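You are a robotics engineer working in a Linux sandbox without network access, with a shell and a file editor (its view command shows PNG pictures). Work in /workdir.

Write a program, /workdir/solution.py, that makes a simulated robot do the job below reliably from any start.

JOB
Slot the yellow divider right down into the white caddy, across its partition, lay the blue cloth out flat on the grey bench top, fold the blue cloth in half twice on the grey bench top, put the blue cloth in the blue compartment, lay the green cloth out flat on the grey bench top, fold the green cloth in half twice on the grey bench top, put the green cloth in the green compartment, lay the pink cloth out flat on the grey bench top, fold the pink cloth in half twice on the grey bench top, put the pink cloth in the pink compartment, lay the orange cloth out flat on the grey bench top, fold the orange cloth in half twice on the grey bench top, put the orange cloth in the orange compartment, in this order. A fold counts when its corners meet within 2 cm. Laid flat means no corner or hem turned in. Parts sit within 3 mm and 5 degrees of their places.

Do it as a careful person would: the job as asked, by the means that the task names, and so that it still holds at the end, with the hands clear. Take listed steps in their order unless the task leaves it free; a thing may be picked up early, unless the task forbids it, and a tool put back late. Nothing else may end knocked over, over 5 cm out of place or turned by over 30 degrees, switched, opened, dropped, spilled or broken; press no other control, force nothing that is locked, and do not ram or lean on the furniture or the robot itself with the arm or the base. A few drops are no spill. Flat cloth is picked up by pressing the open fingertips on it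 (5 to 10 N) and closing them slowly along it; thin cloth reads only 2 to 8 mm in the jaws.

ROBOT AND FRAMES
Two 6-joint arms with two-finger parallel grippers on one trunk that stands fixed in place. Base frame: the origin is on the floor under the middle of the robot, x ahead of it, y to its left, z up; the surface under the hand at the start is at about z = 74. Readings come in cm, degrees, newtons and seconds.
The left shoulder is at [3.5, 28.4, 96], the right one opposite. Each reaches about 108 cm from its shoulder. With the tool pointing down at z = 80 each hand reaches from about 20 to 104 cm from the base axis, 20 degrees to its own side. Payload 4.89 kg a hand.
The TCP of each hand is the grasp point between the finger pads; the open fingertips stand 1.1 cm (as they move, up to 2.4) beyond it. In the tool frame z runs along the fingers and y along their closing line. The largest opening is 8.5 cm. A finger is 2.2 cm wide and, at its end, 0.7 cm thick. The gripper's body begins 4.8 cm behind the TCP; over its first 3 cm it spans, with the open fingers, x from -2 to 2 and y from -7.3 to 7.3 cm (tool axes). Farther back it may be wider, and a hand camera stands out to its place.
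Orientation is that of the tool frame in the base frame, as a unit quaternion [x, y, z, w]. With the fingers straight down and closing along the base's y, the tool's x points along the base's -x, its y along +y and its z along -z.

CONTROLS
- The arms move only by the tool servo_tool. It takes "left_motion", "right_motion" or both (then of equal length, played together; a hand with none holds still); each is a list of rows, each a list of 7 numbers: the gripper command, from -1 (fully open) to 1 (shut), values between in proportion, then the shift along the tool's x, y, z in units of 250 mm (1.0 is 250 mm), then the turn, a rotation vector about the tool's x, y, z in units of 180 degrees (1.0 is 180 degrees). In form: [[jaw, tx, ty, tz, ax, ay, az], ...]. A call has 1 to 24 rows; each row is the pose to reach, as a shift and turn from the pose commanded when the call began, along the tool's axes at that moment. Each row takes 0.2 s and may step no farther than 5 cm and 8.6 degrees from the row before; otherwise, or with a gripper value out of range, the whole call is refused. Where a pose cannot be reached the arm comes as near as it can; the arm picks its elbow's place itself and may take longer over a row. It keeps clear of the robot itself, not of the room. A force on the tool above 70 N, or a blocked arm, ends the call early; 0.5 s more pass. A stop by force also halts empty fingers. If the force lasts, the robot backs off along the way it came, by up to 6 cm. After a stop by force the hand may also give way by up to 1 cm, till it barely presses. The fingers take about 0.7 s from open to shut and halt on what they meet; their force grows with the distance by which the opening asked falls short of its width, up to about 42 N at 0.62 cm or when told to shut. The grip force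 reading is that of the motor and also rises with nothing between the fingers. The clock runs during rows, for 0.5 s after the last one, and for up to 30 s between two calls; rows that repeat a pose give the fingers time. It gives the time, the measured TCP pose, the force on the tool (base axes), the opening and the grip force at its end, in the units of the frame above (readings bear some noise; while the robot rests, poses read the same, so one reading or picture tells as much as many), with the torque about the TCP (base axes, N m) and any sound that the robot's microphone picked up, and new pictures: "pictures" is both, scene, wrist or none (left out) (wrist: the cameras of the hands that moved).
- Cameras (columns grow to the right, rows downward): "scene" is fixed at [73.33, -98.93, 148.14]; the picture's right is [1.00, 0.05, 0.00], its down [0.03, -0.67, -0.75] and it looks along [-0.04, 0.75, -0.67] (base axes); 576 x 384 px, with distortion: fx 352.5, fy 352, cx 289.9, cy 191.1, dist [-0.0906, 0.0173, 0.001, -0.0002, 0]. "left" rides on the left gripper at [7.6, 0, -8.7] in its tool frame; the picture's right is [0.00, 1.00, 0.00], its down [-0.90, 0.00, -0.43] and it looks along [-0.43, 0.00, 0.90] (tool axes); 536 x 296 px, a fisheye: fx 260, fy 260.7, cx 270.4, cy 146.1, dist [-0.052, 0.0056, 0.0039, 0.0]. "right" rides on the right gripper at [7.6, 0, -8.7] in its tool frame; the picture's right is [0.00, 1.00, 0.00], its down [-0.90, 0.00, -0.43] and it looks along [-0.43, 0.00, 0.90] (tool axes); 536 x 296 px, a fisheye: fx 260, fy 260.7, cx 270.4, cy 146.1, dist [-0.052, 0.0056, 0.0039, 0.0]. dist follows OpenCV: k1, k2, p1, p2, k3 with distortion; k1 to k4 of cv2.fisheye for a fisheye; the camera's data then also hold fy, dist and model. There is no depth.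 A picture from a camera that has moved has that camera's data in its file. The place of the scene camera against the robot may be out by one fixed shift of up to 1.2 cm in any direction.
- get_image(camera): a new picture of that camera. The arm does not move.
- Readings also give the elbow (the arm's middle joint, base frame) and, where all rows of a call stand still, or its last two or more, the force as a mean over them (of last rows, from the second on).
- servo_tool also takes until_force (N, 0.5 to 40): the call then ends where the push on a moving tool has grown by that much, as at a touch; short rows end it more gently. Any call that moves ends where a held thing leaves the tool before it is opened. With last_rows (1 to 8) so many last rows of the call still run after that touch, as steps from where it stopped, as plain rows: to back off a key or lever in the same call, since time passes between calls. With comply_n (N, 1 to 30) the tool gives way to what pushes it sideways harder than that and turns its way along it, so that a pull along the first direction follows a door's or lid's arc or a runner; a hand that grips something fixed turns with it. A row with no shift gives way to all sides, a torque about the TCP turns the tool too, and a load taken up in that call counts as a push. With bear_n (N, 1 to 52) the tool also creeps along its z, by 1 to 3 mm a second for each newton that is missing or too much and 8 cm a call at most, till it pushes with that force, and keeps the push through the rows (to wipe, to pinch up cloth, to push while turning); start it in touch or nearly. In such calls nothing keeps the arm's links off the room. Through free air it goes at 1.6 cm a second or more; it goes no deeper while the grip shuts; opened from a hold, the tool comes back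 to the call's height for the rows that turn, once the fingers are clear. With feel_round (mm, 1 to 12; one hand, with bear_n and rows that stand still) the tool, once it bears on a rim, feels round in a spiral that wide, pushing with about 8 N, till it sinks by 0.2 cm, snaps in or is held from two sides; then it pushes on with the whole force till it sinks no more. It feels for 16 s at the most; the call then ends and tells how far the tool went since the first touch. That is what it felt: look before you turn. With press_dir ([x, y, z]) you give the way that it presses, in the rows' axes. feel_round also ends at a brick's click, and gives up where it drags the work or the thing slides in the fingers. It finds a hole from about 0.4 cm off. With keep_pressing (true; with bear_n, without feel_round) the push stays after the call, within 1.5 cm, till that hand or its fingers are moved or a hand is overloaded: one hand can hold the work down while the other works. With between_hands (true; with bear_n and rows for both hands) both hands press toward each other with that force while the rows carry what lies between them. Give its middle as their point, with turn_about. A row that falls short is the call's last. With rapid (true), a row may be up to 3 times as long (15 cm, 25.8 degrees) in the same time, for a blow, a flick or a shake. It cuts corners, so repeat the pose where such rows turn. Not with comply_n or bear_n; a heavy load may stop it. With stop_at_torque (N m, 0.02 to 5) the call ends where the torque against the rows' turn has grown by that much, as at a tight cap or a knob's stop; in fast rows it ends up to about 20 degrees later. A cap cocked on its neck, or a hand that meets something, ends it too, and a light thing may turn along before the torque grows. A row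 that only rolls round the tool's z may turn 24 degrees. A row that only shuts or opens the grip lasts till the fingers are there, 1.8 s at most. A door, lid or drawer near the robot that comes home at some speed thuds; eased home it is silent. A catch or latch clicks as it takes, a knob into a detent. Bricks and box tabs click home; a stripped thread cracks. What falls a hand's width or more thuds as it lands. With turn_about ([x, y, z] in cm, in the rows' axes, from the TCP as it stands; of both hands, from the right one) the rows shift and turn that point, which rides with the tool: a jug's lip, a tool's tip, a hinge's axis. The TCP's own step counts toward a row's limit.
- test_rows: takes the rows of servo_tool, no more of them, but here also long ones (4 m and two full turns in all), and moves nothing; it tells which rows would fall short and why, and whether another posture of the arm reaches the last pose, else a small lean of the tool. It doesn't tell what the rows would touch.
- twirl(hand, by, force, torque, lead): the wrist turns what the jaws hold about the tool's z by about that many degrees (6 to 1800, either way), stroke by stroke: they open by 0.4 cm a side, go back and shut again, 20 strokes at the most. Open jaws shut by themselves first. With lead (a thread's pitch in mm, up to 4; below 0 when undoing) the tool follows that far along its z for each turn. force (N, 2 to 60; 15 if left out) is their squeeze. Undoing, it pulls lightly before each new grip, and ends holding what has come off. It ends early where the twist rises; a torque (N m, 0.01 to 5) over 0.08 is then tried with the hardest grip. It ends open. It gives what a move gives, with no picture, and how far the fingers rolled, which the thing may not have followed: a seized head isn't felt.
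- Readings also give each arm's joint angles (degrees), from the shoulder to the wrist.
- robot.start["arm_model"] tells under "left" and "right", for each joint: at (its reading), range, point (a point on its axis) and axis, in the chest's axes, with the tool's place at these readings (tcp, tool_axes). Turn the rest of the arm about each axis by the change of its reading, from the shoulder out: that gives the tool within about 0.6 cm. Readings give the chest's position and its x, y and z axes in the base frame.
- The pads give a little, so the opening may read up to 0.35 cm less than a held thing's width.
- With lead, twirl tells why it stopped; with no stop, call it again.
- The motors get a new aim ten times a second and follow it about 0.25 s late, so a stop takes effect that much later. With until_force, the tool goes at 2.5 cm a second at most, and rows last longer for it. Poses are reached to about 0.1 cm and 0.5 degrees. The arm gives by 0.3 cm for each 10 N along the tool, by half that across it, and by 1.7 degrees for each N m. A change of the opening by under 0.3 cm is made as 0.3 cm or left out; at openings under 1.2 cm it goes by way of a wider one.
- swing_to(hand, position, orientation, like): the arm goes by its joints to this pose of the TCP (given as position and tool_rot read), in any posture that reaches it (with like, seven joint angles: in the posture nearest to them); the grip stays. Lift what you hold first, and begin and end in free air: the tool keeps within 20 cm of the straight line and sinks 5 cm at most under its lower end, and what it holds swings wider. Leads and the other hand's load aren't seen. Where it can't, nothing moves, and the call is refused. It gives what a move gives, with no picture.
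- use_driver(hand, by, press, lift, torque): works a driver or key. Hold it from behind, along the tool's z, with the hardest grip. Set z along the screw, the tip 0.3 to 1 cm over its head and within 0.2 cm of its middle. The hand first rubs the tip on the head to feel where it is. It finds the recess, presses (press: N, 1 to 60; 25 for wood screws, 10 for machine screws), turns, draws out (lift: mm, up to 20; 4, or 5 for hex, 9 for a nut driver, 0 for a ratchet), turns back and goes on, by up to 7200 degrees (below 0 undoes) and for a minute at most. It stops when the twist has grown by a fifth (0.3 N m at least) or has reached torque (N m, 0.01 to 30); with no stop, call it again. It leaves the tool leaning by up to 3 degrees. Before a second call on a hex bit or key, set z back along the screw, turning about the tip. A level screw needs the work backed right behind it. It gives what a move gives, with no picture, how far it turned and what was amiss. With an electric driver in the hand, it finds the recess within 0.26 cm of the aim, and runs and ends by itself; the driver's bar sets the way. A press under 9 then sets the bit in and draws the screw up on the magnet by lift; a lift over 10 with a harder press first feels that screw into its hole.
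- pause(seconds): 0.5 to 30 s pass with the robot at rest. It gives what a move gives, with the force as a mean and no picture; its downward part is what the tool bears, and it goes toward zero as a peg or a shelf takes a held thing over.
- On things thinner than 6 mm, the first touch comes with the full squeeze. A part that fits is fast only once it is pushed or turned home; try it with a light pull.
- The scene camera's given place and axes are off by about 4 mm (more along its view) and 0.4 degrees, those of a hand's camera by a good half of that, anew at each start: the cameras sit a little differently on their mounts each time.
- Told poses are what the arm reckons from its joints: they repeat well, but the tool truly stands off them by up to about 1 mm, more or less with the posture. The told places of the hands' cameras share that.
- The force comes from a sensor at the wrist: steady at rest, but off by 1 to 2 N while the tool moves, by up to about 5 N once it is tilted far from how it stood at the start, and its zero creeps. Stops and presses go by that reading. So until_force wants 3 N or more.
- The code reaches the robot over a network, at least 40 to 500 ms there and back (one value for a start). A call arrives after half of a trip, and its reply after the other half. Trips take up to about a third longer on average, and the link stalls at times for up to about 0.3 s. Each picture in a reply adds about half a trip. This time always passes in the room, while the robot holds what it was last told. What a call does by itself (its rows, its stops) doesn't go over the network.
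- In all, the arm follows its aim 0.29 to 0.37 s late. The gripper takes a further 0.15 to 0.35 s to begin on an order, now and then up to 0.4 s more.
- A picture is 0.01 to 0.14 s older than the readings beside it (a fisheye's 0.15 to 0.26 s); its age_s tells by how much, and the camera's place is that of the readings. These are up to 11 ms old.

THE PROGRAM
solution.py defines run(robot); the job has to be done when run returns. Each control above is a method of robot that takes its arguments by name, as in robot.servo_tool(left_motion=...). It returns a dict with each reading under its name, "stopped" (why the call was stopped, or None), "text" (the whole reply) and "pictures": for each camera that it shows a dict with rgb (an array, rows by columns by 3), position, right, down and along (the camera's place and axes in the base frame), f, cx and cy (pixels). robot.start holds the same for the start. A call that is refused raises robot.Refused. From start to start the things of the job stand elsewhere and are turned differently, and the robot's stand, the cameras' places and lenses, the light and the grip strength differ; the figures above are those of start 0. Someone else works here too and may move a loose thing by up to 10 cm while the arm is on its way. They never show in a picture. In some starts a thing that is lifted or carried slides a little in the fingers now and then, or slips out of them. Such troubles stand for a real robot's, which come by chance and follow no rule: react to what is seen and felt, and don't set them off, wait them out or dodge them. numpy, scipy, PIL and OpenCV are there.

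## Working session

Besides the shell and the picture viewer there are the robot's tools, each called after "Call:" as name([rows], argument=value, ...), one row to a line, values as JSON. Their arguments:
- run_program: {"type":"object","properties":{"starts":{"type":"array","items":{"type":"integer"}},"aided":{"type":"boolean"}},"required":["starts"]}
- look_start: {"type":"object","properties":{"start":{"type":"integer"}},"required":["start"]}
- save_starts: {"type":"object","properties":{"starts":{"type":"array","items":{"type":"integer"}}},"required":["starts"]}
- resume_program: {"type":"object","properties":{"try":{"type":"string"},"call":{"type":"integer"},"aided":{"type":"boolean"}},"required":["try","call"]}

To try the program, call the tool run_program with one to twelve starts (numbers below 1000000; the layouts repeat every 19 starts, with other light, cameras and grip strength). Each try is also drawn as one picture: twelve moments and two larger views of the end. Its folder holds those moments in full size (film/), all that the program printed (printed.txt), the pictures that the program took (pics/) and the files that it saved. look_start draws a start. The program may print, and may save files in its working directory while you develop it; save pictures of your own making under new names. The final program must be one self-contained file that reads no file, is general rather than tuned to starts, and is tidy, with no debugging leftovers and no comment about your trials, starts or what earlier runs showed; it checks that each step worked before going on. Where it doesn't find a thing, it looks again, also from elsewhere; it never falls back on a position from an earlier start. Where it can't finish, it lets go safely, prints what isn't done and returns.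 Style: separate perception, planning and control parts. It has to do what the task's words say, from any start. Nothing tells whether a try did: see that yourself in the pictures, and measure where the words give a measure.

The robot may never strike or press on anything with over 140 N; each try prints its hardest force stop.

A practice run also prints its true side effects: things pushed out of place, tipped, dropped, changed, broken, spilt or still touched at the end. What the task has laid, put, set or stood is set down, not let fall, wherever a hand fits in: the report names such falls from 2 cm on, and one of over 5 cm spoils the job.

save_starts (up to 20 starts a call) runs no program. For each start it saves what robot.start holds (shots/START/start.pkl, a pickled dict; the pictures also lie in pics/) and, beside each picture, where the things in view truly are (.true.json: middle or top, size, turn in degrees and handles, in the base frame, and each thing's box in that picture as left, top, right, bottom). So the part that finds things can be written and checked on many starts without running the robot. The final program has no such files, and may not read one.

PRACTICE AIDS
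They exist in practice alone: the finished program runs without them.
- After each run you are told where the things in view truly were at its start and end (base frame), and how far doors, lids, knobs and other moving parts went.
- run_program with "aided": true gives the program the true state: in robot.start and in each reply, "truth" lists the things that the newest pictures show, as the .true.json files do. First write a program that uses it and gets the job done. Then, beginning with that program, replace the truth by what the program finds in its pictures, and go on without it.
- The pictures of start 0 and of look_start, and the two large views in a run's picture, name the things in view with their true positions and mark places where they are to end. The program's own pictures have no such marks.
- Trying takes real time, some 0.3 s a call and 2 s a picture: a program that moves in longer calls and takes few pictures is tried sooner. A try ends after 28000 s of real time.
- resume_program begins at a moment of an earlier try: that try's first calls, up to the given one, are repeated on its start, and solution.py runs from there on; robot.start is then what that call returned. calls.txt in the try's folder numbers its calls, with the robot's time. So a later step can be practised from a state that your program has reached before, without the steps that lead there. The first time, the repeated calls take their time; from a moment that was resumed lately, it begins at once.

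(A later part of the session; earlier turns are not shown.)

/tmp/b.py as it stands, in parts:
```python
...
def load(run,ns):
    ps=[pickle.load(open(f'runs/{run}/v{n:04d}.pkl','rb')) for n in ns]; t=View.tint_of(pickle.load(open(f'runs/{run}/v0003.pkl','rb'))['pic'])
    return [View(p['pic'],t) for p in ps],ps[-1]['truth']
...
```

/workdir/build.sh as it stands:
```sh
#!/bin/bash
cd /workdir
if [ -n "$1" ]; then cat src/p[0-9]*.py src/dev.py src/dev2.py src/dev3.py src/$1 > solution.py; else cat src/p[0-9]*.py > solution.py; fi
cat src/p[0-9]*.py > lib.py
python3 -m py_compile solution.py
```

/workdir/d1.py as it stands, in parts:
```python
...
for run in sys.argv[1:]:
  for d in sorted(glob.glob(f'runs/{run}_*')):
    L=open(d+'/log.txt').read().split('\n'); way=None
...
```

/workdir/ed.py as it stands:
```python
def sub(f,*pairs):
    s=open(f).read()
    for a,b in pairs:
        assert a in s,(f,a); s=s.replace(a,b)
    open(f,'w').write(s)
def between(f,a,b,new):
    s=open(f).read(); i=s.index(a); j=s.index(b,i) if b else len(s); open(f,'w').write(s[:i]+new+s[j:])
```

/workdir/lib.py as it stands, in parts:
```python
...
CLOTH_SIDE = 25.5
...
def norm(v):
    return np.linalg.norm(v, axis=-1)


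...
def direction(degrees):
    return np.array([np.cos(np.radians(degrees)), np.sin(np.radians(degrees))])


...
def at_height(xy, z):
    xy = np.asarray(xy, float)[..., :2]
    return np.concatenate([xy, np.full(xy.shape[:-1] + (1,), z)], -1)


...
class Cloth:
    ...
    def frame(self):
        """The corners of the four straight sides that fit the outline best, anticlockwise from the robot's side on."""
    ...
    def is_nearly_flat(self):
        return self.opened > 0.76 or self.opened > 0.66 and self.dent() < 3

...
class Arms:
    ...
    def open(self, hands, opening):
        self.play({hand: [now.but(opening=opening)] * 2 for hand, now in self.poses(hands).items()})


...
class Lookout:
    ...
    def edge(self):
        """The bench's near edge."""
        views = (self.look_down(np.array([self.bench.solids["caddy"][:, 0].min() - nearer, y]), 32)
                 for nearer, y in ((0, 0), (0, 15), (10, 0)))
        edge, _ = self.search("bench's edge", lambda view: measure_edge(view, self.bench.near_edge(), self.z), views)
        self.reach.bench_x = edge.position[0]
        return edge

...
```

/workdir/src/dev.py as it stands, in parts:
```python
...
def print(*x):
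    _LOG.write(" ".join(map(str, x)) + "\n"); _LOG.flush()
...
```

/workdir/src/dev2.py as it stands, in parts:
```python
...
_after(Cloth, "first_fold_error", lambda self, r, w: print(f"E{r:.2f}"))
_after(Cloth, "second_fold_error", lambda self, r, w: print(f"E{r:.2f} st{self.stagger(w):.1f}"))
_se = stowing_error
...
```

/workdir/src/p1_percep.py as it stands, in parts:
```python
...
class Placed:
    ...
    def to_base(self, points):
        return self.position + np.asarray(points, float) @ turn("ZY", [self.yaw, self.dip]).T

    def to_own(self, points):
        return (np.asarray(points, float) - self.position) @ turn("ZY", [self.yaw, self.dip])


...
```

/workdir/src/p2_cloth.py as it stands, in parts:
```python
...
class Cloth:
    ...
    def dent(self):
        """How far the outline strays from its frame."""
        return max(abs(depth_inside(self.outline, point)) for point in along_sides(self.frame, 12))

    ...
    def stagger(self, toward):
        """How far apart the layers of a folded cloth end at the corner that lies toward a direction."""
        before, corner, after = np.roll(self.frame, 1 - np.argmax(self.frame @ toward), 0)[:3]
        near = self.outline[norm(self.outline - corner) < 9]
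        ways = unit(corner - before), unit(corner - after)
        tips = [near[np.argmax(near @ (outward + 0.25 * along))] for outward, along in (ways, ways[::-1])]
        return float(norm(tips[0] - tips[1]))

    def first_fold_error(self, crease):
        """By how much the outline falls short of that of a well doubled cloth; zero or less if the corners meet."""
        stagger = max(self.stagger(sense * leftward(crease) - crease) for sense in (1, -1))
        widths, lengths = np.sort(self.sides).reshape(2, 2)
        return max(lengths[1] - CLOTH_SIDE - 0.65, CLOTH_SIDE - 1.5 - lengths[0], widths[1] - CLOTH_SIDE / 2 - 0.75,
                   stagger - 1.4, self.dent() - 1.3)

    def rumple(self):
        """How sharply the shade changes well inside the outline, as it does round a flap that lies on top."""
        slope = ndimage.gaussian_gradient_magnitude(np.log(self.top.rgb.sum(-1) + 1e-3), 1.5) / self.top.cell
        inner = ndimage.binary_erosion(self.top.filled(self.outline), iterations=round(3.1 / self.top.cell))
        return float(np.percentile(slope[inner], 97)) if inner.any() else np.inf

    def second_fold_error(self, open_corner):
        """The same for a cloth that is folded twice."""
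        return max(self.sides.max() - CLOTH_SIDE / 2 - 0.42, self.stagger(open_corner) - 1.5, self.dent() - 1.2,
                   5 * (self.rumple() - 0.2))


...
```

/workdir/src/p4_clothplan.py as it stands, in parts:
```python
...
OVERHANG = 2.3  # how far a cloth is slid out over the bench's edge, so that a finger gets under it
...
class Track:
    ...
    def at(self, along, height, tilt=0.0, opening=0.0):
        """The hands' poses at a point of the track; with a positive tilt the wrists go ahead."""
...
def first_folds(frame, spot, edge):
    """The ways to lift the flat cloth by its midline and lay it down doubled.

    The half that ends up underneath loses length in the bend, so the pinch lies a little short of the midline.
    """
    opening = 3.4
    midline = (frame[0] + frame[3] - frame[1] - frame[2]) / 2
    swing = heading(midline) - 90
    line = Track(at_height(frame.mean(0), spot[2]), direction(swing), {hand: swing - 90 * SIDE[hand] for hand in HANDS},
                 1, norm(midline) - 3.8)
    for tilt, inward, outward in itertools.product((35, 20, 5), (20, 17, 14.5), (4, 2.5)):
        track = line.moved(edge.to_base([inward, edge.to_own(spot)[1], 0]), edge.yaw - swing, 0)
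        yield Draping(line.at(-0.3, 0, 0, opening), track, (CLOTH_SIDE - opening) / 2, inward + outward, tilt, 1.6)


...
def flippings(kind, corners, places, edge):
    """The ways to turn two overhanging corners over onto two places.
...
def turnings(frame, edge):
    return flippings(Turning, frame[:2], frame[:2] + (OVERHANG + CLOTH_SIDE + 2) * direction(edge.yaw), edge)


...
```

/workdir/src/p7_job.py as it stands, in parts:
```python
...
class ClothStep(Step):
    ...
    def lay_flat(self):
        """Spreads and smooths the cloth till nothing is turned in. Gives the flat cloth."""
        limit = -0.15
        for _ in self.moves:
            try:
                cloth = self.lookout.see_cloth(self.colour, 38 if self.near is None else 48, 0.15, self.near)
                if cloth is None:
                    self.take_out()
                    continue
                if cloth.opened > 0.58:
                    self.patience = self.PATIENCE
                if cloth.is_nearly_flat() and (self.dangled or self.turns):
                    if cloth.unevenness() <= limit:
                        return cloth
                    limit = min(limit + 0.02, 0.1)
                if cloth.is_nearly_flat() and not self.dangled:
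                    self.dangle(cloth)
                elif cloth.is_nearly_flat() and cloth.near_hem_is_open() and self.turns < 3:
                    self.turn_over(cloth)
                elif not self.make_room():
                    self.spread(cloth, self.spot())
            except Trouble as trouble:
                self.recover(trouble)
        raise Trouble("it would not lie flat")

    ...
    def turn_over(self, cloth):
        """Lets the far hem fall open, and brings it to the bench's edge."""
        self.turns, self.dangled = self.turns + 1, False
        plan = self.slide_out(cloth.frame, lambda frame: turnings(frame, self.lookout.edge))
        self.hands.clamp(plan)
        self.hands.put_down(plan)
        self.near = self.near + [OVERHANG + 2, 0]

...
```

View /workdir/v/a.png

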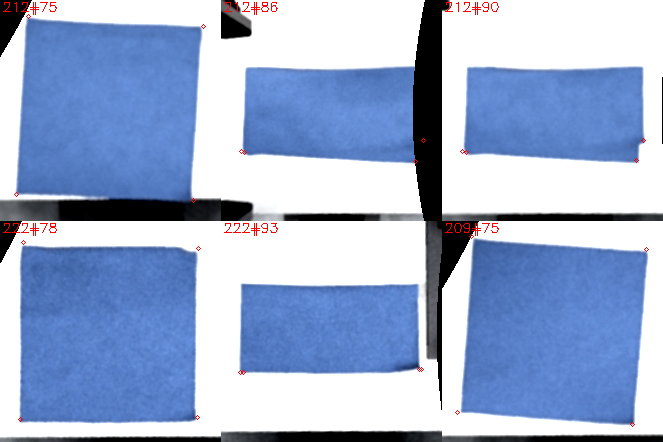

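```bash
cd /workdir && cat t33.py; python3 t33.py 050 049 048 046 | tail -70
```

```text
"""signed first-fold errors: t33.py RUN"""
import sys,glob,pickle,numpy as np
for d in sorted(glob.glob(f'runs/{sys.argv[1]}_*')):
    plan=''; flat=''
    for l in open(d+'/log.txt'):
        p=l.split()
        if l.startswith('PLAN'): plan=' '.join(l.split('| ')[1].split()[:3])
        if l.startswith('W '): W=l[2:].strip().replace(',','')
        if l.startswith('SEE') and p[3]=='0.15' and 'T' in p: flat=(p[1],p[6])
        if l.startswith('SEE') and p[3]=='0.4' and not plan.startswith('slide'):
            get=lambda n: np.array(pickle.load(open(f'{d}/v{int(n):04d}.pkl','rb'))['truth'][p[2]+' cloth']['own_corners'])
            C0,C=get(flat[0]),get(p[1]); o=np.argsort(-C0[:,1]); out=[]
            for pair in (o[:2],o[2:]):
                n,f=pair[np.argsort(C0[pair,0])]; e=C[n]-C[f]
                out.append(f"dx{e[0]:+.1f} dy{e[1]:+.1f} z{C[n,2]-74:.1f}/{C[f,2]-74:.1f} (was {C0[n,2]-74:.1f}/{C0[f,2]-74:.1f})")
            print(d[-3:],p[1],flat[1],plan[:12],*out,sep=' ')
209 88 u-0.66 2 way0 t35 dx+0.2 dy+0.2 z0.2/0.1 (was 0.1/0.2) dx+0.4 dy+0.2 z1.2/0.1 (was 0.9/0.1)
212 90 u-0.56 2 way0 t35 dx-0.1 dy-0.7 z0.5/0.1 (was 0.3/0.3) dx+3.0 dy-0.9 z1.1/0.7 (was 0.9/0.1)
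216 88 u-0.46 2 way0 t35 dx+0.1 dy+0.2 z0.4/0.1 (was 0.1/0.1) dx+0.2 dy+0.3 z1.2/0.8 (was 0.9/0.1)
218 88 u-0.70 2 way-0 t35 dx+0.1 dy+0.2 z0.3/0.1 (was 0.1/0.1) dx+0.4 dy+0.3 z1.3/0.1 (was 0.9/0.1)
222 93 u-0.15 2 way0 t35 dx+0.1 dy+0.4 z0.3/0.2 (was 0.1/0.1) dx+0.1 dy+0.4 z1.6/1.4 (was 0.9/0.3)
227 92 u-0.69 2 way0 t35 dx+0.0 dy+0.3 z0.3/0.1 (was 0.1/0.1) dx+0.5 dy+0.3 z1.1/0.1 (was 0.9/0.5)
```

```bash
cd /workdir && cat > t38.py <<'EOF'
"""true pinch offset from the midline against the signed first-fold error: t38.py RUN..."""
import sys,glob,pickle,numpy as np,ast
for run in sys.argv[1:]:
  for d in sorted(glob.glob(f'runs/{run}_*')):
    plan=''; flat=''
    for l in open(d+'/log.txt'):
        p=l.split()
        if l.startswith('PLAN'): plan=' '.join(l.split('| ')[1].split()[:3]); G=ast.literal_eval(l[l.index('['):l.index(']')+1])
        if l.startswith('W '): W=l[2:].strip().replace(',','')
        if l.startswith('SEE') and p[3]=='0.15' and 'T' in p: flat=(p[1],p[6])
        if l.startswith('SEE') and p[3]=='0.4' and not plan.startswith('slide'):
            get=lambda n: np.array(pickle.load(open(f'{d}/v{int(n):04d}.pkl','rb'))['truth'][p[2]+' cloth']['own_corners'])
            C0,C=get(flat[0]),get(p[1]); o=np.argsort(-C0[:,1]); out=[]; mids=[]
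            for pair in (o[:2],o[2:]): mids.append(C0[pair,:2].mean(0))
            u=(mids[0]-mids[1]); u/=np.linalg.norm(u); nrm=np.array([u[1],-u[0]])
            for pair,g in zip((o[:2],o[2:]),G):
                n,f=pair[np.argsort(C0[pair,0])]; e=C[n]-C[f]
                out.append(f"off{(np.array(g[1:3])-mids[0])@nrm:+.2f} dx{e[0]:+.1f} dy{e[1]:+.1f} dz{e[2]:+.1f} |")
            print(run,d[-3:],p[2][0],p[1],plan[2:12],*out,W)
EOF
python3 t38.py 050 049 048 046 044
```

```text
050 209 b 88 way0 t35 off-0.52 dx+0.2 dy+0.2 dz+0.1 | off-0.63 dx+0.4 dy+0.2 dz+1.1 | [0.23 0.23]
050 212 b 90 way0 t35 off-0.67 dx-0.1 dy-0.7 dz+0.4 | off-0.94 dx+3.0 dy-0.9 dz+0.4 | [0.24 0.24]
050 216 b 88 way0 t35 off-0.53 dx+0.1 dy+0.2 dz+0.3 | off-0.57 dx+0.2 dy+0.3 dz+0.4 | [0.2 0.2]
050 218 b 88 way-0 t35 off-0.44 dx+0.1 dy+0.2 dz+0.2 | off-0.66 dx+0.4 dy+0.3 dz+1.2 | [0.2 0.24]
050 222 b 93 way0 t35 off-0.48 dx+0.1 dy+0.4 dz+0.1 | off-0.37 dx+0.1 dy+0.4 dz+0.2 | [0.2 0.2]
050 227 b 92 way0 t35 off-0.28 dx+0.0 dy+0.3 dz+0.2 | off-0.43 dx+0.5 dy+0.3 dz+1.0 | [0.21 0.21]
049 213 b 67 way0 t35 off-0.47 dx-0.5 dy-1.3 dz+0.5 | off-0.58 dx+0.9 dy-1.1 dz-0.1 | [0.24 0.24]
049 213 g 179 way-180 t3 off+0.08 dx-0.4 dy+0.2 dz-0.2 | off+0.12 dx-0.6 dy-0.4 dz-2.0 | [0.28 0.24]
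049 213 p 372 way0 t35 off-0.88 dx+1.3 dy-1.0 dz+1.2 | off-0.68 dx+0.1 dy+0.3 dz+1.0 | [0.24 0.2]
049 216 b 67 way180 t35 off+0.20 dx-0.4 dy-0.6 dz-0.3 | off+0.10 dx-0.5 dy-0.3 dz+0.0 | [0.2 0.23]
049 216 g 181 way0 t20 off-0.59 dx-0.6 dy+1.0 dz+0.0 | off-0.26 dx-0.8 dy+0.3 dz+0.4 | [0.2 0.2]
049 216 p 312 way180 t35 off+0.00 dx-0.1 dy-1.8 dz-0.5 | off+0.69 dx-2.7 dy-3.1 dz+0.1 | [0.2 0.2]
049 220 b 65 way0 t35 off-0.50 dx+0.2 dy-0.6 dz+1.5 | off-0.39 dx-0.2 dy-0.4 dz+0.2 | [0.21 0.23]
049 220 g 181 way180 t35 off+0.25 dx-0.4 dy+0.7 dz-0.6 | off+0.15 dx-0.6 dy+0.0 dz-1.0 | [0.21 0.21]
049 220 p 263 way0 t35 off-0.20 dx+2.2 dy+0.9 dz+0.0 | off-0.21 dx-0.6 dy+0.5 dz+0.1 | [0.21 0.23]
049 220 p 313 way0 t35 off-0.76 dx+2.6 dy+0.6 dz+1.1 | off-0.38 dx-0.8 dy+0.6 dz+0.0 | [0.23 0.23]
049 225 b 72 way0 t35 off-0.36 dx+0.0 dy-0.6 dz+1.5 | off-0.41 dx+0.4 dy+0.1 dz+1.0 | [0.25 0.25]
049 225 g 217 way180 t35 off+0.20 dx-1.1 dy-0.5 dz+0.0 | off+0.25 dx-1.3 dy-0.6 dz-0.2 | [0.25 0.25]
049 225 p 316 way0 t35 off-0.13 dx-0.6 dy-0.6 dz-0.1 | off-0.28 dx-0.4 dy-0.9 dz+0.2 | [0.25 0.25]
049 225 o 387 way180 t35 off+0.30 dx-0.4 dy-0.5 dz-0.3 | off+0.37 dx+0.2 dy-0.7 dz-0.6 | [0.25 0.25]
048 209 b 72 amp60/0 y- off-15.86 dx-0.6 dy-0.1 dz+0.1 | off-15.88 dx-0.3 dy+0.1 dz+0.7 | [0.17 0.17]
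048 209 g 203 amp60/0 y- off-16.13 dx-0.9 dy-0.1 dz+0.2 | off-15.97 dx-0.9 dy+0.1 dz+0.1 | [0.17 0.17]
048 209 p 330 amp60/0 y- off-15.49 dx-0.2 dy-0.3 dz+0.7 | off-15.41 dx-0.2 dy-0.9 dz+0.6 | [0.17 0.17]
048 212 b 80 amp48/30 y off-15.47 dx-1.6 dy-1.1 dz+0.8 | off-15.74 dx-0.3 dy-0.2 dz+0.4 | [0.2 0.15]
048 212 g 165 amp48/30 y off-15.87 dx-0.9 dy-0.8 dz+1.7 | off-15.96 dx-1.4 dy+1.0 dz+2.4 | [0.2 0.15]
048 215 b 80 amp60/0 y1 off-15.70 dx+0.7 dy-0.3 dz+0.3 | off-15.58 dx+1.1 dy+0.0 dz+0.2 | [0.15 0.15]
048 218 b 77 amp48/22 y off-15.64 dx-0.5 dy-0.6 dz+0.1 | off-15.20 dx-0.8 dy-0.2 dz+0.6 | [0.16 0.16]
048 218 b 138 amp48/22 y off-15.80 dx-0.3 dy-0.4 dz+0.4 | off-15.24 dx-0.5 dy-0.4 dz+0.6 | [0.88 0.16]
048 218 g 238 amp48/22 y off-16.02 dx-0.2 dy-0.4 dz+0.2 | off-15.73 dx-1.8 dy+0.6 dz+0.8 | [0.16 0.2]
048 218 g 313 amp48/22 y off-15.49 dx+0.4 dy-0.3 dz+0.0 | off-15.14 dx+0.9 dy-0.4 dz+0.1 | [0.16 0.16]
048 218 g 351 amp48/22 y off-15.64 dx+1.3 dy-0.4 dz+0.0 | off-15.51 dx+1.3 dy-0.2 dz-0.8 | [0.16 0.16]
048 226 b 81 amp52/15 y off-15.74 dx-0.4 dy-0.4 dz+0.3 | off-15.70 dx-0.8 dy-0.1 dz+1.0 | [0.15 0.15]
048 226 b 150 amp52/15 y off-15.42 dx-0.3 dy-0.1 dz+0.5 | off-15.54 dx-0.3 dy+0.4 dz+0.1 | [0.15 0.15]
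048 226 b 270 amp48/22 y off-15.39 dx+0.1 dy-0.1 dz+0.2 | off-16.02 dx-1.3 dy+1.2 dz+1.7 | [0.15 0.11]
048 226 b 309 amp52/15 y off-15.72 dx+0.0 dy-0.2 dz+0.4 | off-15.95 dx-1.4 dy+1.0 dz+1.0 | [0.15 0.15]
048 227 b 72 amp60/0 y- off-16.01 dx-0.3 dy-0.1 dz+0.1 | off-15.67 dx-0.2 dy-0.1 dz+0.7 | [0.17 0.17]
048 227 g 201 amp60/0 y- off-15.59 dx-0.9 dy+0.0 dz+0.8 | off-15.86 dx+0.1 dy+0.3 dz+0.6 | [0.17 0.17]
048 227 p 309 amp60/0 y- off-15.35 dx-0.3 dy+0.1 dz+0.3 | off-15.85 dx-0.3 dy-0.2 dz+0.7 | [0.17 0.17]
046 209 b 63 way-0 t35 off-0.46 dx-0.3 dy-0.8 dz+0.0 | off-0.54 dx-0.6 dy+0.0 dz+0.1 | [0.2 0.2]
046 209 g 216 way0 t35 off-0.22 dx-0.7 dy+0.2 dz+1.1 | off-0.22 dx-0.7 dy+0.4 dz+0.0 | [0.23 0.23]
046 209 g 361 way0 t35 off-0.13 dx-0.9 dy+0.1 dz+0.7 | off-0.52 dx+0.6 dy+0.5 dz+1.7 | [0.29 0.2]
046 209 p 452 way-180 t3 off-0.02 dx-1.2 dy+0.0 dz+0.1 | off+0.32 dx-0.5 dy+0.0 dz-0.5 | [0.23 0.2]
046 212 b 155 way0 t35 off-0.66 dx-0.2 dy-1.0 dz+1.0 | off-0.48 dx-0.3 dy-0.3 dz+0.1 | [0.24 0.24]
046 212 b 241 way-0 t35 off-0.70 dx+0.6 dy+0.4 dz+0.9 | off-0.40 dx+0.3 dy+0.2 dz+0.8 | [0.24 0.24]
046 212 b 324 way-180 t3 off+0.57 dx+1.1 dy+0.9 dz-2.3 | off+0.79 dx+1.0 dy+0.2 dz-1.1 | [0.24 0.24]
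046 212 b 413 way180 t35 off-0.02 dx-0.1 dy-0.2 dz-0.7 | off+0.19 dx-2.5 dy-0.2 dz+0.4 | [0.24 0.24]
046 212 b 507 way180 t35 off+0.48 dx+0.4 dy-0.1 dz+0.0 | off+0.52 dx+0.1 dy-0.5 dz-0.1 | [0.24 0.24]
046 215 b 63 way0 t35 off-0.32 dx-0.4 dy-0.5 dz+0.1 | off-0.16 dx-0.1 dy-0.3 dz+1.0 | [0.2 0.2]
046 215 g 246 way-0 t35 off-0.38 dx-0.1 dy-1.4 dz+1.2 | off-0.50 dx+1.2 dy-1.3 dz+0.5 | [0.2 0.2]
046 215 g 414 way-180 t3 off+0.14 dx-0.8 dy-2.8 dz-2.1 | off+0.21 dx-0.4 dy-0.2 dz-0.5 | [0.2 0.2]
046 218 b 73 way-0 t35 off-0.87 dx+1.2 dy-1.1 dz+1.8 | off-0.10 dx-0.6 dy+0.2 dz+0.1 | [0.2 0.24]
046 218 g 208 way-0 t35 off-0.14 dx-0.7 dy-1.3 dz+0.1 | off-0.81 dx+1.3 dy-1.1 dz+0.0 | [0.24 0.2]
046 218 g 353 way180 t35 off+0.36 dx-0.6 dy+0.3 dz-0.4 | off+0.27 dx-0.4 dy-0.2 dz-0.1 | [0.24 0.24]
046 218 p 464 way-0 t35 off-0.23 dx-0.3 dy-0.2 dz+0.0 | off-0.17 dx-0.6 dy-0.8 dz-0.3 | [0.24 0.24]
046 226 b 73 way-0 t35 off-0.57 dx+0.2 dy-0.4 dz+0.2 | off-0.46 dx-0.1 dy-0.1 dz+0.2 | [0.18 0.18]
046 226 g 384 way-0 t35 off-0.15 dx-0.6 dy-0.6 dz+1.0 | off-0.15 dx-1.2 dy-1.6 dz+1.4 | [0.18 0.18]
046 226 p 516 way-180 t3 off+0.13 dx+0.2 dy+0.3 dz-1.1 | off+0.55 dx+2.7 dy+0.3 dz-1.4 | [0.18 0.18]
046 226 p 546 way-0 t35 off+0.13 dx-3.3 dy+1.5 dz+0.5 | off-0.14 dx-1.2 dy+0.1 dz+0.0 | [0.18 0.18]
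046 227 b 67 way-0 t35 off-0.45 dx+0.6 dy-0.3 dz+1.5 | off-0.04 dx-0.6 dy+0.1 dz+0.1 | [0.21 0.21]
046 227 g 161 way0 t35 off+0.27 dx-1.7 dy+1.6 dz-0.2 | off-0.02 dx-0.4 dy+0.7 dz+0.0 | [0.21 0.21]
046 227 p 315 way-0 t35 off-0.43 dx+0.4 dy-0.4 dz+1.4 | off-0.20 dx+0.2 dy+0.0 dz+1.3 | [0.21 0.21]
046 227 o 478 way0 t35 off-0.13 dx-0.2 dy-0.7 dz+1.4 | off+0.03 dx-0.1 dy-0.2 dz+1.5 | [0.21 0.21]
044 209 b 54 way0 t35 off-0.59 dx+0.2 dy-0.7 dz+1.3 | off-0.36 dx-0.4 dy-0.1 dz+0.2 | [0.2 0.23]
044 211 b 42 way-0 t35 off-0.39 dx-0.2 dy-0.7 dz+0.5 | off-0.56 dx-0.7 dy-0.3 dz+0.1 | [0.24 0.24]
044 212 b 42 way-0 t35 off-0.58 dx-0.2 dy-0.5 dz+0.3 | off-0.43 dx-0.4 dy+0.2 dz+0.0 | [0.24 0.24]
044 213 b 42 way0 t35 off-0.40 dx-0.1 dy-0.7 dz+0.1 | off-0.74 dx-0.4 dy+0.0 dz+0.0 | [0.24 0.24]
044 216 b 47 way0 t35 off-0.61 dx-0.2 dy-0.7 dz+0.2 | off-0.62 dx+0.4 dy-0.2 dz+0.4 | [0.2 0.29]
044 218 b 46 way0 t35 off-0.14 dx-0.5 dy-0.9 dz+1.0 | off-0.46 dx-0.2 dy-0.5 dz+0.2 | [0.2 0.24]
044 220 b 43 way0 t35 off-0.30 dx-0.2 dy-0.8 dz+0.3 | off-0.10 dx-0.6 dy-0.5 dz+0.3 | [0.21 0.23]
044 222 b 43 way-0 t35 off-0.82 dx+0.7 dy-1.2 dz+1.8 | off-0.75 dx-0.2 dy-0.1 dz+0.2 | [0.2 0.23]
044 226 b 47 way-0 t35 off-0.62 dx+0.4 dy-0.9 dz+1.7 | off-0.49 dx-0.2 dy-0.5 dz+0.3 | [0.18 0.18]
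044 227 b 51 way-0 t35 off-0.29 dx+0.1 dy-0.6 dz+1.3 | off-0.08 dx-0.6 dy-0.2 dz+0.1 | [0.21 0.21]
044 229 b 43 way-0 t35 off-0.95 dx+0.4 dy-0.9 dz+1.7 | off-0.59 dx-0.1 dy-0.2 dz+0.2 | [0.23 0.23]
```

```bash
cd /workdir && cat > /tmp/e2.py <<'EOF'
from ed import *
sub('src/p4_clothplan.py',
("line.at(-0.3, 0, 0, opening)","line.at(-0.12, 0, 0, opening)"),
('''    return flippings(Turning, frame[:2], frame[:2] + (OVERHANG + CLOTH_SIDE + 2) * direction(edge.yaw), edge)''',
'''    places = edge.to_base(edge.to_own(at_height(frame[:2], 0)) * [0, 1, 0] + [CLOTH_SIDE + 3, 0, 0])
    return flippings(Turning, frame[:2], places[:, :2], edge)'''))
sub('src/p7_job.py',
("if cloth.is_nearly_flat() and (self.dangled or self.turns):","if cloth.is_nearly_flat() and self.turns:"),
("self.near + [OVERHANG + 2, 0]","self.near + [OVERHANG + 3, 0]"))
EOF
PYTHONPATH=.:$PYTHONPATH python3 /tmp/e2.py; grep -h "^SEE.* 0.4 \|^SEE.* 0.7 \|^E" runs/050_*/log.txt | cut -c1-150; cat src/cap.py; sed -n 1,302p src/p1_percep.py
```

```text
SEE 88 blue 0.4 | t235 [25.6 12.6 25.3 12.6] d0.4 | T [25.5 0.4 25.5 0.3 25.7 25.3] [0.2 1.2 0.1 0.1] 0.51 top1.2
E-0.53
SEE 105 blue 0.7 | t280 [12.8 12.5 13.  12.6] d0.5 | T [0.6 0.1 0.4 0.4 0.5 0.4] [0.6 0.4 0.1 0.7] 0.27 top1.5
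E-0.15 st0.2
SEE 90 blue 0.4 | t240 [26.  13.7 25.4 12.1] d1.0 | T [25.5 3.1 25.2 0.7 24.5 26.2] [0.5 1.1 0.7 0.1] 0.53 top1.3
E0.22
SEE 101 blue 0.3 | t263 [11.9 25.4 14.  25.2] d0.9 | T [25.3 3.1 24.7 0.4 24.4 25.6] [ 0.1  1.1  0.8 -1.6] 0.53 top1.3
SEE 114 blue 0.7 | t298 [12.9 13.1 13.9 12.3] d0.8 | T [3.0 3.1 2.0 1.6 0.4 2.5] [0.6 0.6 0.5 1.4] 0.28 top2.5
E1.84 st3.3
SEE 88 blue 0.4 | t224 [25.6 12.5 25.4 12.5] d0.4 | T [25.5 0.4 25.6 0.2 25.8 25.3] [0.4 1.2 0.8 0.1] 0.52 top1.2
E-0.55
SEE 94 blue 0.3 | t235 [12.6 25.4 12.4 25.2] d0.5 | T [25.1 0.4 25.3 0.1 25.4 25.0] [-0.9  1.2  0.9 -1. ] 0.51 top1.2
SEE 105 blue 0.7 | t263 [12.9 12.7 12.8 12.5] d0.3 | T [0.7 0.1 0.4 0.4 0.6 0.4] [1.  0.7 0.5 1.1] 0.26 top1.6
E-0.27 st0.8
SEE 112 blue 0.3 | t279 [13.  13.  12.6 12.8] d0.5 | T [0.8 0.3 0.4 0.5 0.6 0.4] [ 0.2 -0.1 -0.1  0.3] 0.26 top1.5
SEE 52 blue 0.15 | t132 u2.82 | T [25.6 17.7 24.2 20.6 31.3 31.4] [0.2 0.1 0.7 0.3] 0.87 top1.5
SEE 88 blue 0.4 | t229 [25.7 12.5 25.3 12.7] d0.3 | T [25.5 0.5 25.6 0.2 25.8 25.3] [0.3 1.3 0.1 0.1] 0.53 top1.3
E-0.44
SEE 106 blue 0.7 | t273 [13.  12.8 13.4 12.8] d1.3 | T [1.2 0.1 0.7 0.7 1.1 0.8] [0.4 0.3 0.1 0.7] 0.27 top1.9
E0.25 st0.4
SEE 114 blue 0.3 | t290 [13.3 13.9 12.8 13.3] d1.3 | T [1.3 0.1 0.7 0.8 1.1 0.8] [ 0.1  0.1 -0.1  0.4] 0.28 top1.9
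SEE 126 blue 1.0 | E-1.05 | T [0.9 0.2 1.0 0.8 0.7 1.0] [0.9 0.8 0.5 1.2] 0.26 top2.1
SEE 66 blue 0.3 | t186 [25.2 25.2 25.  25.1] d0.5 | T [25.4 24.5 24.6 24.8 35.6 34.7] [0.2 0.1 0.4 1.6] 0.98 top1.6
SEE 93 blue 0.4 | t265 [25.8 12.6 25.4 12.6] d0.7 | T [25.5 0.4 25.5 0.4 25.9 25.1] [0.3 1.6 1.4 0.2] 0.52 top1.6
E-0.40
SEE 99 blue 0.3 | t279 [12.7 25.7 12.5 25.6] d0.6 | T [25.3 0.4 25.2 0.4 25.6 24.9] [-0.3  1.6  1.4 -0.4] 0.5 top1.6
SEE 109 blue 0.7 | t312 [12.9 12.5 12.8 12.7] d0.5 | T [0.6 0.2 0.4 0.3 0.5 0.4] [1.1 0.7 0.6 1.2] 0.26 top1.6
E-0.31 st0.4
SEE 116 blue 0.3 | t331 [12.8 13.1 12.9 12.6] d0.5 | T [0.6 0.3 0.6 0.4 0.5 0.5] [0.5 0.3 0.1 0.6] 0.27 top1.5
SEE 128 blue 1.0 | E-0.94 | T [0.3 0.2 0.7 0.8 0.1 0.5] [1.3 1.1 1.  1.5] 0.26 top1.9
SEE 92 blue 0.4 | t235 [25.6 12.5 25.6 12.6] d0.3 | T [25.6 0.6 25.6 0.3 25.9 25.3] [0.3 1.1 0.1 0.1] 0.52 top1.1
E-0.59
SEE 115 blue 0.7 | t290 [12.9 12.7 12.8 12.6] d0.4 | T [1.0 0.2 0.4 0.4 0.8 0.6] [0.5 0.3 0.1 0.7] 0.27 top1.8
E-0.23 st0.6
SEE 122 blue 0.3 | t309 [12.9 13.1 12.7 13. ] d0.5 | T [1.0 0.2 0.6 0.4 0.9 0.6] [ 0.3  0.2 -0.6  0.5] 0.27 top1.8
CAP[0] = 3000
# ======================================================================================
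# Perception
# ======================================================================================

# Hue, hue tolerance, least saturation and least brightness of each colour, with the bench balanced to white.
COLOURS = {"blue": (222, 17, 0.3, 0.42), "green": (135, 35, 0.17, 0.17), "pink": (336, 22, 0.17, 0.25),
           "orange": (17, 13, 0.33, 0.3), "yellow": (43, 11, 0.38, 0.17)}


class View:
    """One picture together with the model of its camera."""

    def __init__(self, picture, tint, mount_error=None):
        self.data = picture
        self.place(np.zeros(6) if mount_error is None else mount_error)
        rgb = picture["rgb"].astype(np.float32) / np.float32(tint)
        hsv = cv2.cvtColor(cv2.GaussianBlur(rgb, (0, 0), 1.0), cv2.COLOR_RGB2HSV)
        grey = hsv[..., 2][hsv[..., 1] < 0.12]
        self.rgb = rgb / np.float32(max(np.percentile(grey, 90), 40.0) if grey.size else 180.0)

    @staticmethod
    def tint_of(picture):
        """The camera's colour cast, taken from the bright colourless surfaces."""
        rgb = cv2.GaussianBlur(picture["rgb"].astype(np.float32), (0, 0), 1.5).reshape(-1, 3)
        pale = rgb[(np.ptp(rgb, axis=1) < 0.28 * rgb.max(1)) & (rgb.max(1) < 250)]
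        bright = pale[pale.sum(1) >= np.percentile(pale.sum(1), 80)]
        return np.median(bright / bright.mean(1, keepdims=True), axis=0)

    def place(self, mount_error):
        """Sets the camera's pose: the told one, shifted and turned in the camera's own axes."""
        axes = np.array([self.data[key] for key in ("right", "down", "along")], float)
        self.position = np.asarray(self.data["position"], float) + mount_error[:3] @ axes
        self.axes = Rotation.from_rotvec(mount_error[3:], degrees=True).as_matrix() @ axes

    def project(self, points):
        d = self.data
        k = d["dist"]
        q = (np.asarray(points, float) - self.position) @ self.axes.T
        radius = np.hypot(q[..., 0], q[..., 1]) + 1e-9
        angle = np.arctan2(radius, q[..., 2])
        if d["model"] == "fisheye":
            bent = angle * np.polyval([k[3], k[2], k[1], k[0], 1], angle ** 2)
        else:
            plain = np.tan(np.minimum(angle, 1.2))
            bent = plain * np.polyval([k[4], k[1], k[0], 1], plain ** 2)
        return q[..., :2] * (bent / radius)[..., None] * [d["f"], d["fy"]] + [d["cx"], d["cy"]]

    def sees(self, pixels, margin=2):
        rows, columns = self.rgb.shape[:2]
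        inside = np.all((pixels >= margin) & (pixels <= [columns - 1 - margin, rows - 1 - margin]), -1)
        if self.data["model"] == "fisheye":
            inside &= norm(pixels - [self.data["cx"], self.data["cy"]]) < columns / 2 - 8
        return inside

    def behind_fingers(self, pixels):
        """Which pixels of a hand's camera the wide open fingers cover."""
        u, v = np.moveaxis((pixels - [self.data["cx"], self.data["cy"]]) / self.data["f"], -1, 0)
        covered = (v > 0.5) | (v > 0.13) & (abs(u) > 0.28) & (abs(u) < 0.25 + 1.8 * v)
        return covered & (self.data["model"] == "fisheye")

    def sample(self, pixels):
        pixels = pixels.astype(np.float32)
        return cv2.remap(self.rgb, pixels[..., 0], pixels[..., 1], cv2.INTER_LINEAR)

    def share_of(self, colour, points):
        """How many of the points that are in view show a colour."""
        pixels = self.project(points)
        pixels = pixels[self.sees(pixels)]
        return has_colour(cv2.cvtColor(self.sample(pixels[None]), cv2.COLOR_RGB2HSV), colour).mean() if len(pixels) else 0


def has_colour(hsv, colour):
    hue, tolerance, saturation, brightness = COLOURS[colour]
    return (abs(wrap(hsv[..., 0] - hue)) < tolerance) & (hsv[..., 1] > saturation) & (hsv[..., 2] > brightness)


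class TopView:
    """A picture redrawn on a level plane; the first index runs along x, the second along y."""

    def __init__(self, view, z, centre, half, cell):
        self.cell = cell
        self.origin = np.asarray(centre, float)[:2] - half
        steps = np.arange(int(round(2 * half / cell)) + 1) * cell
        self.xy = self.origin + np.stack(np.meshgrid(steps, steps, indexing="ij"), -1)
        pixels = view.project(at_height(self.xy, z))
        self.seen = view.sees(pixels) & ~view.behind_fingers(pixels)
        self.rgb = cv2.GaussianBlur(view.sample(pixels), (0, 0), 0.8) * view.sees(pixels)[..., None]
        self.hsv = cv2.cvtColor(self.rgb, cv2.COLOR_RGB2HSV)

    def mask(self, colour):
        return has_colour(self.hsv, colour)

    def read(self, layer, points):
        index = np.moveaxis((np.asarray(points) - self.origin) / self.cell, -1, 0)
        return ndimage.map_coordinates(layer.astype(np.float32), index, order=1)

    def filled(self, polygon):
        points = np.round((polygon - self.origin) / self.cell).astype(np.int32)[:, ::-1]
        return cv2.fillPoly(np.zeros(self.seen.shape, np.uint8), [points.copy()], 1) > 0

    def outlines(self, mask, least_area):
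        """The outlines of a mask's patches in the base frame: anticlockwise, the largest first."""
        contours, _ = cv2.findContours(mask.astype(np.uint8), cv2.RETR_EXTERNAL, cv2.CHAIN_APPROX_NONE)
        found = [self.origin + c[:, 0, ::-1] * self.cell for c in contours
                 if cv2.contourArea(c) * self.cell ** 2 >= least_area]
        return sorted((p if area(p) > 0 else p[::-1] for p in found), key=area, reverse=True)


def area(polygon):
    return float(cross(polygon, np.roll(polygon, -1, 0)).sum() / 2)


def centroid(polygon):
    following = np.roll(polygon, -1, 0)
    return ((polygon + following) * cross(polygon, following)[:, None]).sum(0) / (6 * area(polygon))


def bounding_box(points):
    """Middle, yaw of the long side, length and width of the smallest rectangle round the points."""
    centre, (a, b), yaw = cv2.minAreaRect(np.asarray(points, np.float32))
    return np.array(centre), (yaw if a >= b else yaw + 90), max(a, b), min(a, b)


def depth_inside(polygon, point):
    return cv2.pointPolygonTest(np.asarray(polygon, np.float32), (float(point[0]), float(point[1])), True)


# ---- the caddy and the divider ---------------------------------------------------------

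@dataclass
class Placed:
    """Where a rigid thing is: its reference point, its turn about the vertical and how far its x axis dips."""
    position: np.ndarray
    yaw: float
    dip: float = 0.0

    def to_base(self, points):
        return self.position + np.asarray(points, float) @ turn("ZY", [self.yaw, self.dip]).T

    def to_own(self, points):
        return (np.asarray(points, float) - self.position) @ turn("ZY", [self.yaw, self.dip])


def spot_caddy(view, bench_z):
    """Finds the caddy roughly from the pattern of its labels; the position is that of its floor."""
    top = TopView(view, bench_z + CADDY_FLOOR, (65, 0), 90, 0.4)
    patches = []
    for colour in LABELS:
        for outline in top.outlines(top.mask(colour), 70):
            middle, _, length, width = bounding_box(outline)
            if 10 < length < 17.5 and width > 8:
                patches.append((colour, middle))
    for count in (4, 3):
        for chosen in itertools.combinations(patches, count):
            if len({colour for colour, _ in chosen}) < count:
                continue
            model = np.array([LABELS[colour] for colour, _ in chosen])
            seen = np.array([middle for _, middle in chosen])
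            a, b = model - model.mean(0), seen - seen.mean(0)
            yaw = heading([(a * b).sum(), cross(a, b).sum()])
            offsets = seen - model @ turn("z", yaw)[:2, :2].T
            if norm(offsets - offsets.mean(0)).max() < 2.0:
                return Placed(at_height(offsets.mean(0), bench_z + CADDY_FLOOR), yaw)
    return None


def find_edges(view, points, outward, colour, reach, by_colour):
    """Looks across the expected rim of a coloured thing for the place where it borders on grey.

    Gives which of the points have such an edge, the edges' pixels and their normals in the picture.
    """
    pixels = view.project(points)
    steps = np.arange(-reach - 4, reach + 4.01, 0.25)
    along = np.array([-1.0, 0.0, 1.0])[:, None, None, None] * leftward(outward)[:, None]
    grid = pixels[:, None] + steps[:, None] * outward[:, None] + along
    rgb = np.mean([view.sample(g) for g in grid], axis=0)
    hsv = cv2.cvtColor(rgb, cv2.COLOR_RGB2HSV)
    coloured = has_colour(hsv, colour)
    grey = (hsv[..., 1] < 0.2) & (hsv[..., 2] > 0.35)
    signal = rgb[..., 1] - rgb[..., 2] if by_colour else -rgb[..., 1]
    found, edges = [], []
    for i in np.flatnonzero(view.sees(grid[1]).all(1)):
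        ends = 16 + np.flatnonzero(coloured[i, 16:-17] & ~coloured[i, 17:-16])
        if len(ends) == 0:
            continue
        k = ends[-1]
        if coloured[i, k - 15:k - 3].all() and grey[i, k + 10:k + 16].all():
            inner, outer = signal[i, k - 15:k - 9].mean(), signal[i, k + 10:k + 16].mean()
            if inner - outer > 0.08:
                covered = (signal[i, k - 9:k + 10] - outer) / (inner - outer)
                found.append(i)
                edges.append(pixels[i] + (steps[k - 9] + 0.25 * (covered.sum() - 0.5)) * outward[i])
    return np.array(found, int), np.reshape(edges, (-1, 2)), outward[found]


def rim_edges(view, placed, rim, colour, reach, by_colour=False):
    """Edge measurements along a closed rim that is given by its corners in a thing's own frame."""
    points, tangents = [], []
    for a, b in zip(rim, np.roll(rim, -1, 0)):
        for t in np.arange(0.7, norm(b - a) - 0.6, 0.5):
            points.append(a + t * unit(b - a))
            tangents.append(unit(b - a))
    points = np.array(points)
    pixels = view.project(placed.to_base(points))
    outward = leftward(unit(view.project(placed.to_base(points + 0.1 * np.array(tangents))) - pixels))
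    outward *= -np.sign(area(view.project(placed.to_base(rim))))
    found, edges, normals = find_edges(view, placed.to_base(points), outward, colour, reach, by_colour)
    return view, points[found], edges, normals


def fit_edges(measure, placed, leeway, reaches, least, calibrated=()):
    """Fits a thing's pose to edges that are measured ever closer to where they are expected.

    'leeway' tells how far each of the pose's numbers may be out. The error of the camera's mount is fitted too
    for the views in 'calibrated'. Gives the pose and that error.
    """
    first = np.r_[placed.position, placed.yaw, placed.dip, 0.0, np.zeros(6 if calibrated else 0)]
    leeway = np.r_[leeway, 1.0, [0.3] * (len(first) - 6)]

    def misfit(x):
        for view in calibrated:
            view.place(x[6:])
        pixels = np.concatenate([((view.project(Placed(x[:3], *x[3:5]).to_base(points)) - edges) * normals).sum(1)
                                 for view, points, edges, normals in measurements]) + x[5]
        return np.r_[np.arcsinh(2 * pixels) / 2, 0.3 * (x - first) / leeway]

    best = first
    for reach in reaches:
        measurements = measure(Placed(best[:3], *best[3:5]), reach)
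        if sum(len(measurement[1]) for measurement in measurements) < least:
            raise Trouble("a thing is not where it was expected")
        best = least_squares(misfit, best).x
    if np.percentile(abs(misfit(best)), 85) > 0.9:
        raise Trouble("the pictures of a thing disagree")
    return Placed(best[:3], *best[3:5]), best[6:]


def on_label(colour, side):
    """The corners of a square about a label's middle, in the caddy's frame."""
    return at_height(rectangle(LABELS[colour], 0, side, side), 0)


def measure_caddy(views, caddy, colours=CLOTHS, calibrate=False, height_leeway=0.001):
    """Fits the edges of some labels. Gives the caddy's pose and, if asked, the camera's error on its mount."""
    def measure(placed, reach):
        return [rim_edges(view, placed, on_label(colour, LABEL_SIDE), colour, reach)
                for view in views for colour in colours]

    return fit_edges(measure, caddy, [50, 50, height_leeway, 50, 0.001], (14, 5, 2), 40 * len(views),
                     views if calibrate else ())


def label_in_place(view, caddy, colour):
    return view.share_of(colour, caddy.to_base(along_sides(on_label(colour, LABEL_SIDE - 1.6), 10))) > 0.76


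def label_covered(view, caddy, colour):
    """Whether a cloth of the label's own colour hides its lettering."""
    points = np.vstack([along_sides(on_label(colour, side), 10) for side in (1, 3, 5, 7)])
    return view.share_of(colour, caddy.to_base(points)) > 0.96


DIVIDER_ENDS = np.array([[-13.0, 0.0, 0.0], [13.0, 0.0, 0.0]])
BOX_CORNERS = np.array(list(itertools.product((-0.5, 0.5), repeat=3)))


def spot_divider(view, top_z):
    """Finds the upright divider roughly; the position is that of its middle."""
    top = TopView(view, top_z, view.position, 70, 0.15)
    yellow = cv2.morphologyEx(top.mask("yellow").astype(np.uint8), cv2.MORPH_OPEN, np.ones((3, 3), np.uint8))
    for outline in top.outlines(yellow, 8):
        middle, yaw, length, width = bounding_box(outline)
        away = leftward(direction(yaw))
        away *= np.sign(away @ (middle - view.position[:2]))
        crest = outline[(outline - middle) @ away > width / 2 - 0.8]
        span = (crest - middle) @ direction(yaw)
        if abs(np.ptp(span) - DIVIDER_SIZE[0]) < 2.5:
            middle = middle + away * (width - DIVIDER_SIZE[1]) / 2 + direction(yaw) * (span.max() + span.min()) / 2
            return Placed(at_height(middle, top_z - DIVIDER_SIZE[2] / 2), yaw)
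    return None


def divider_in_place(view, divider):
    crest = np.linspace(*DIVIDER_ENDS, 40) + [0, 0, DIVIDER_SIZE[2] / 2]
    return max(view.share_of("yellow", divider.to_base(crest + [0, aside, 0])) for aside in (-0.3, 0, 0.3)) > 0.6


def measure_divider(views, divider):
    """Fits the divider's silhouette."""
    corners = BOX_CORNERS * DIVIDER_SIZE

    def measure(placed, reach):
        measurements = []
        for view in views:
            rays = (placed.to_base(corners) - view.position) @ view.axes.T
            hull = cv2.convexHull(np.float32(rays[:, :2] / rays[:, 2:]), returnPoints=False)[:, 0]
            measurements.append(rim_edges(view, placed, corners[hull], "yellow", reach, by_colour=True))
        return measurements

    return fit_edges(measure, divider, (5, 5, 1, 10, 5), (20, 10, 3), 30)[0]
```

```bash
cd /workdir && cat > /tmp/e3.py <<'EOF'
from ed import *
sub('src/p2_cloth.py',
("                   stagger - 1.4, self.dent() - 1.3)","                   widths[1] - widths[0] - 0.9, stagger - 1.4, self.dent() - 1.3)"),
("CLOTH_SIDE / 2 - 0.42, self.stagger(open_corner) - 1.5, self.dent() - 1.2,","CLOTH_SIDE / 2 - 0.68, self.stagger(open_corner) - 1.5, self.dent() - 1.35,"))
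sub('src/dev2.py',("st{self.stagger(w):.1f}\"","st{self.stagger(w):.1f} r{self.rumple():.2f}\""))
EOF
PYTHONPATH=.:$PYTHONPATH python3 /tmp/e3.py; echo "CAP[0] = 3300" > src/cap.py; ./build.sh cap.py; for l in 3 7 13 18 17; do timeout 500 python3 mock.py $l; tail -1 /tmp/mock/log.txt; grep -c "another go" /tmp/mock/log.txt; done
```

```text
clock 1059.5
The job is done.
0
clock 922.4
The job is done.
0
clock 1094.7
The job is done.
0
clock 970.8
The job is done.
0
clock 945.3
The job is done.
0
```

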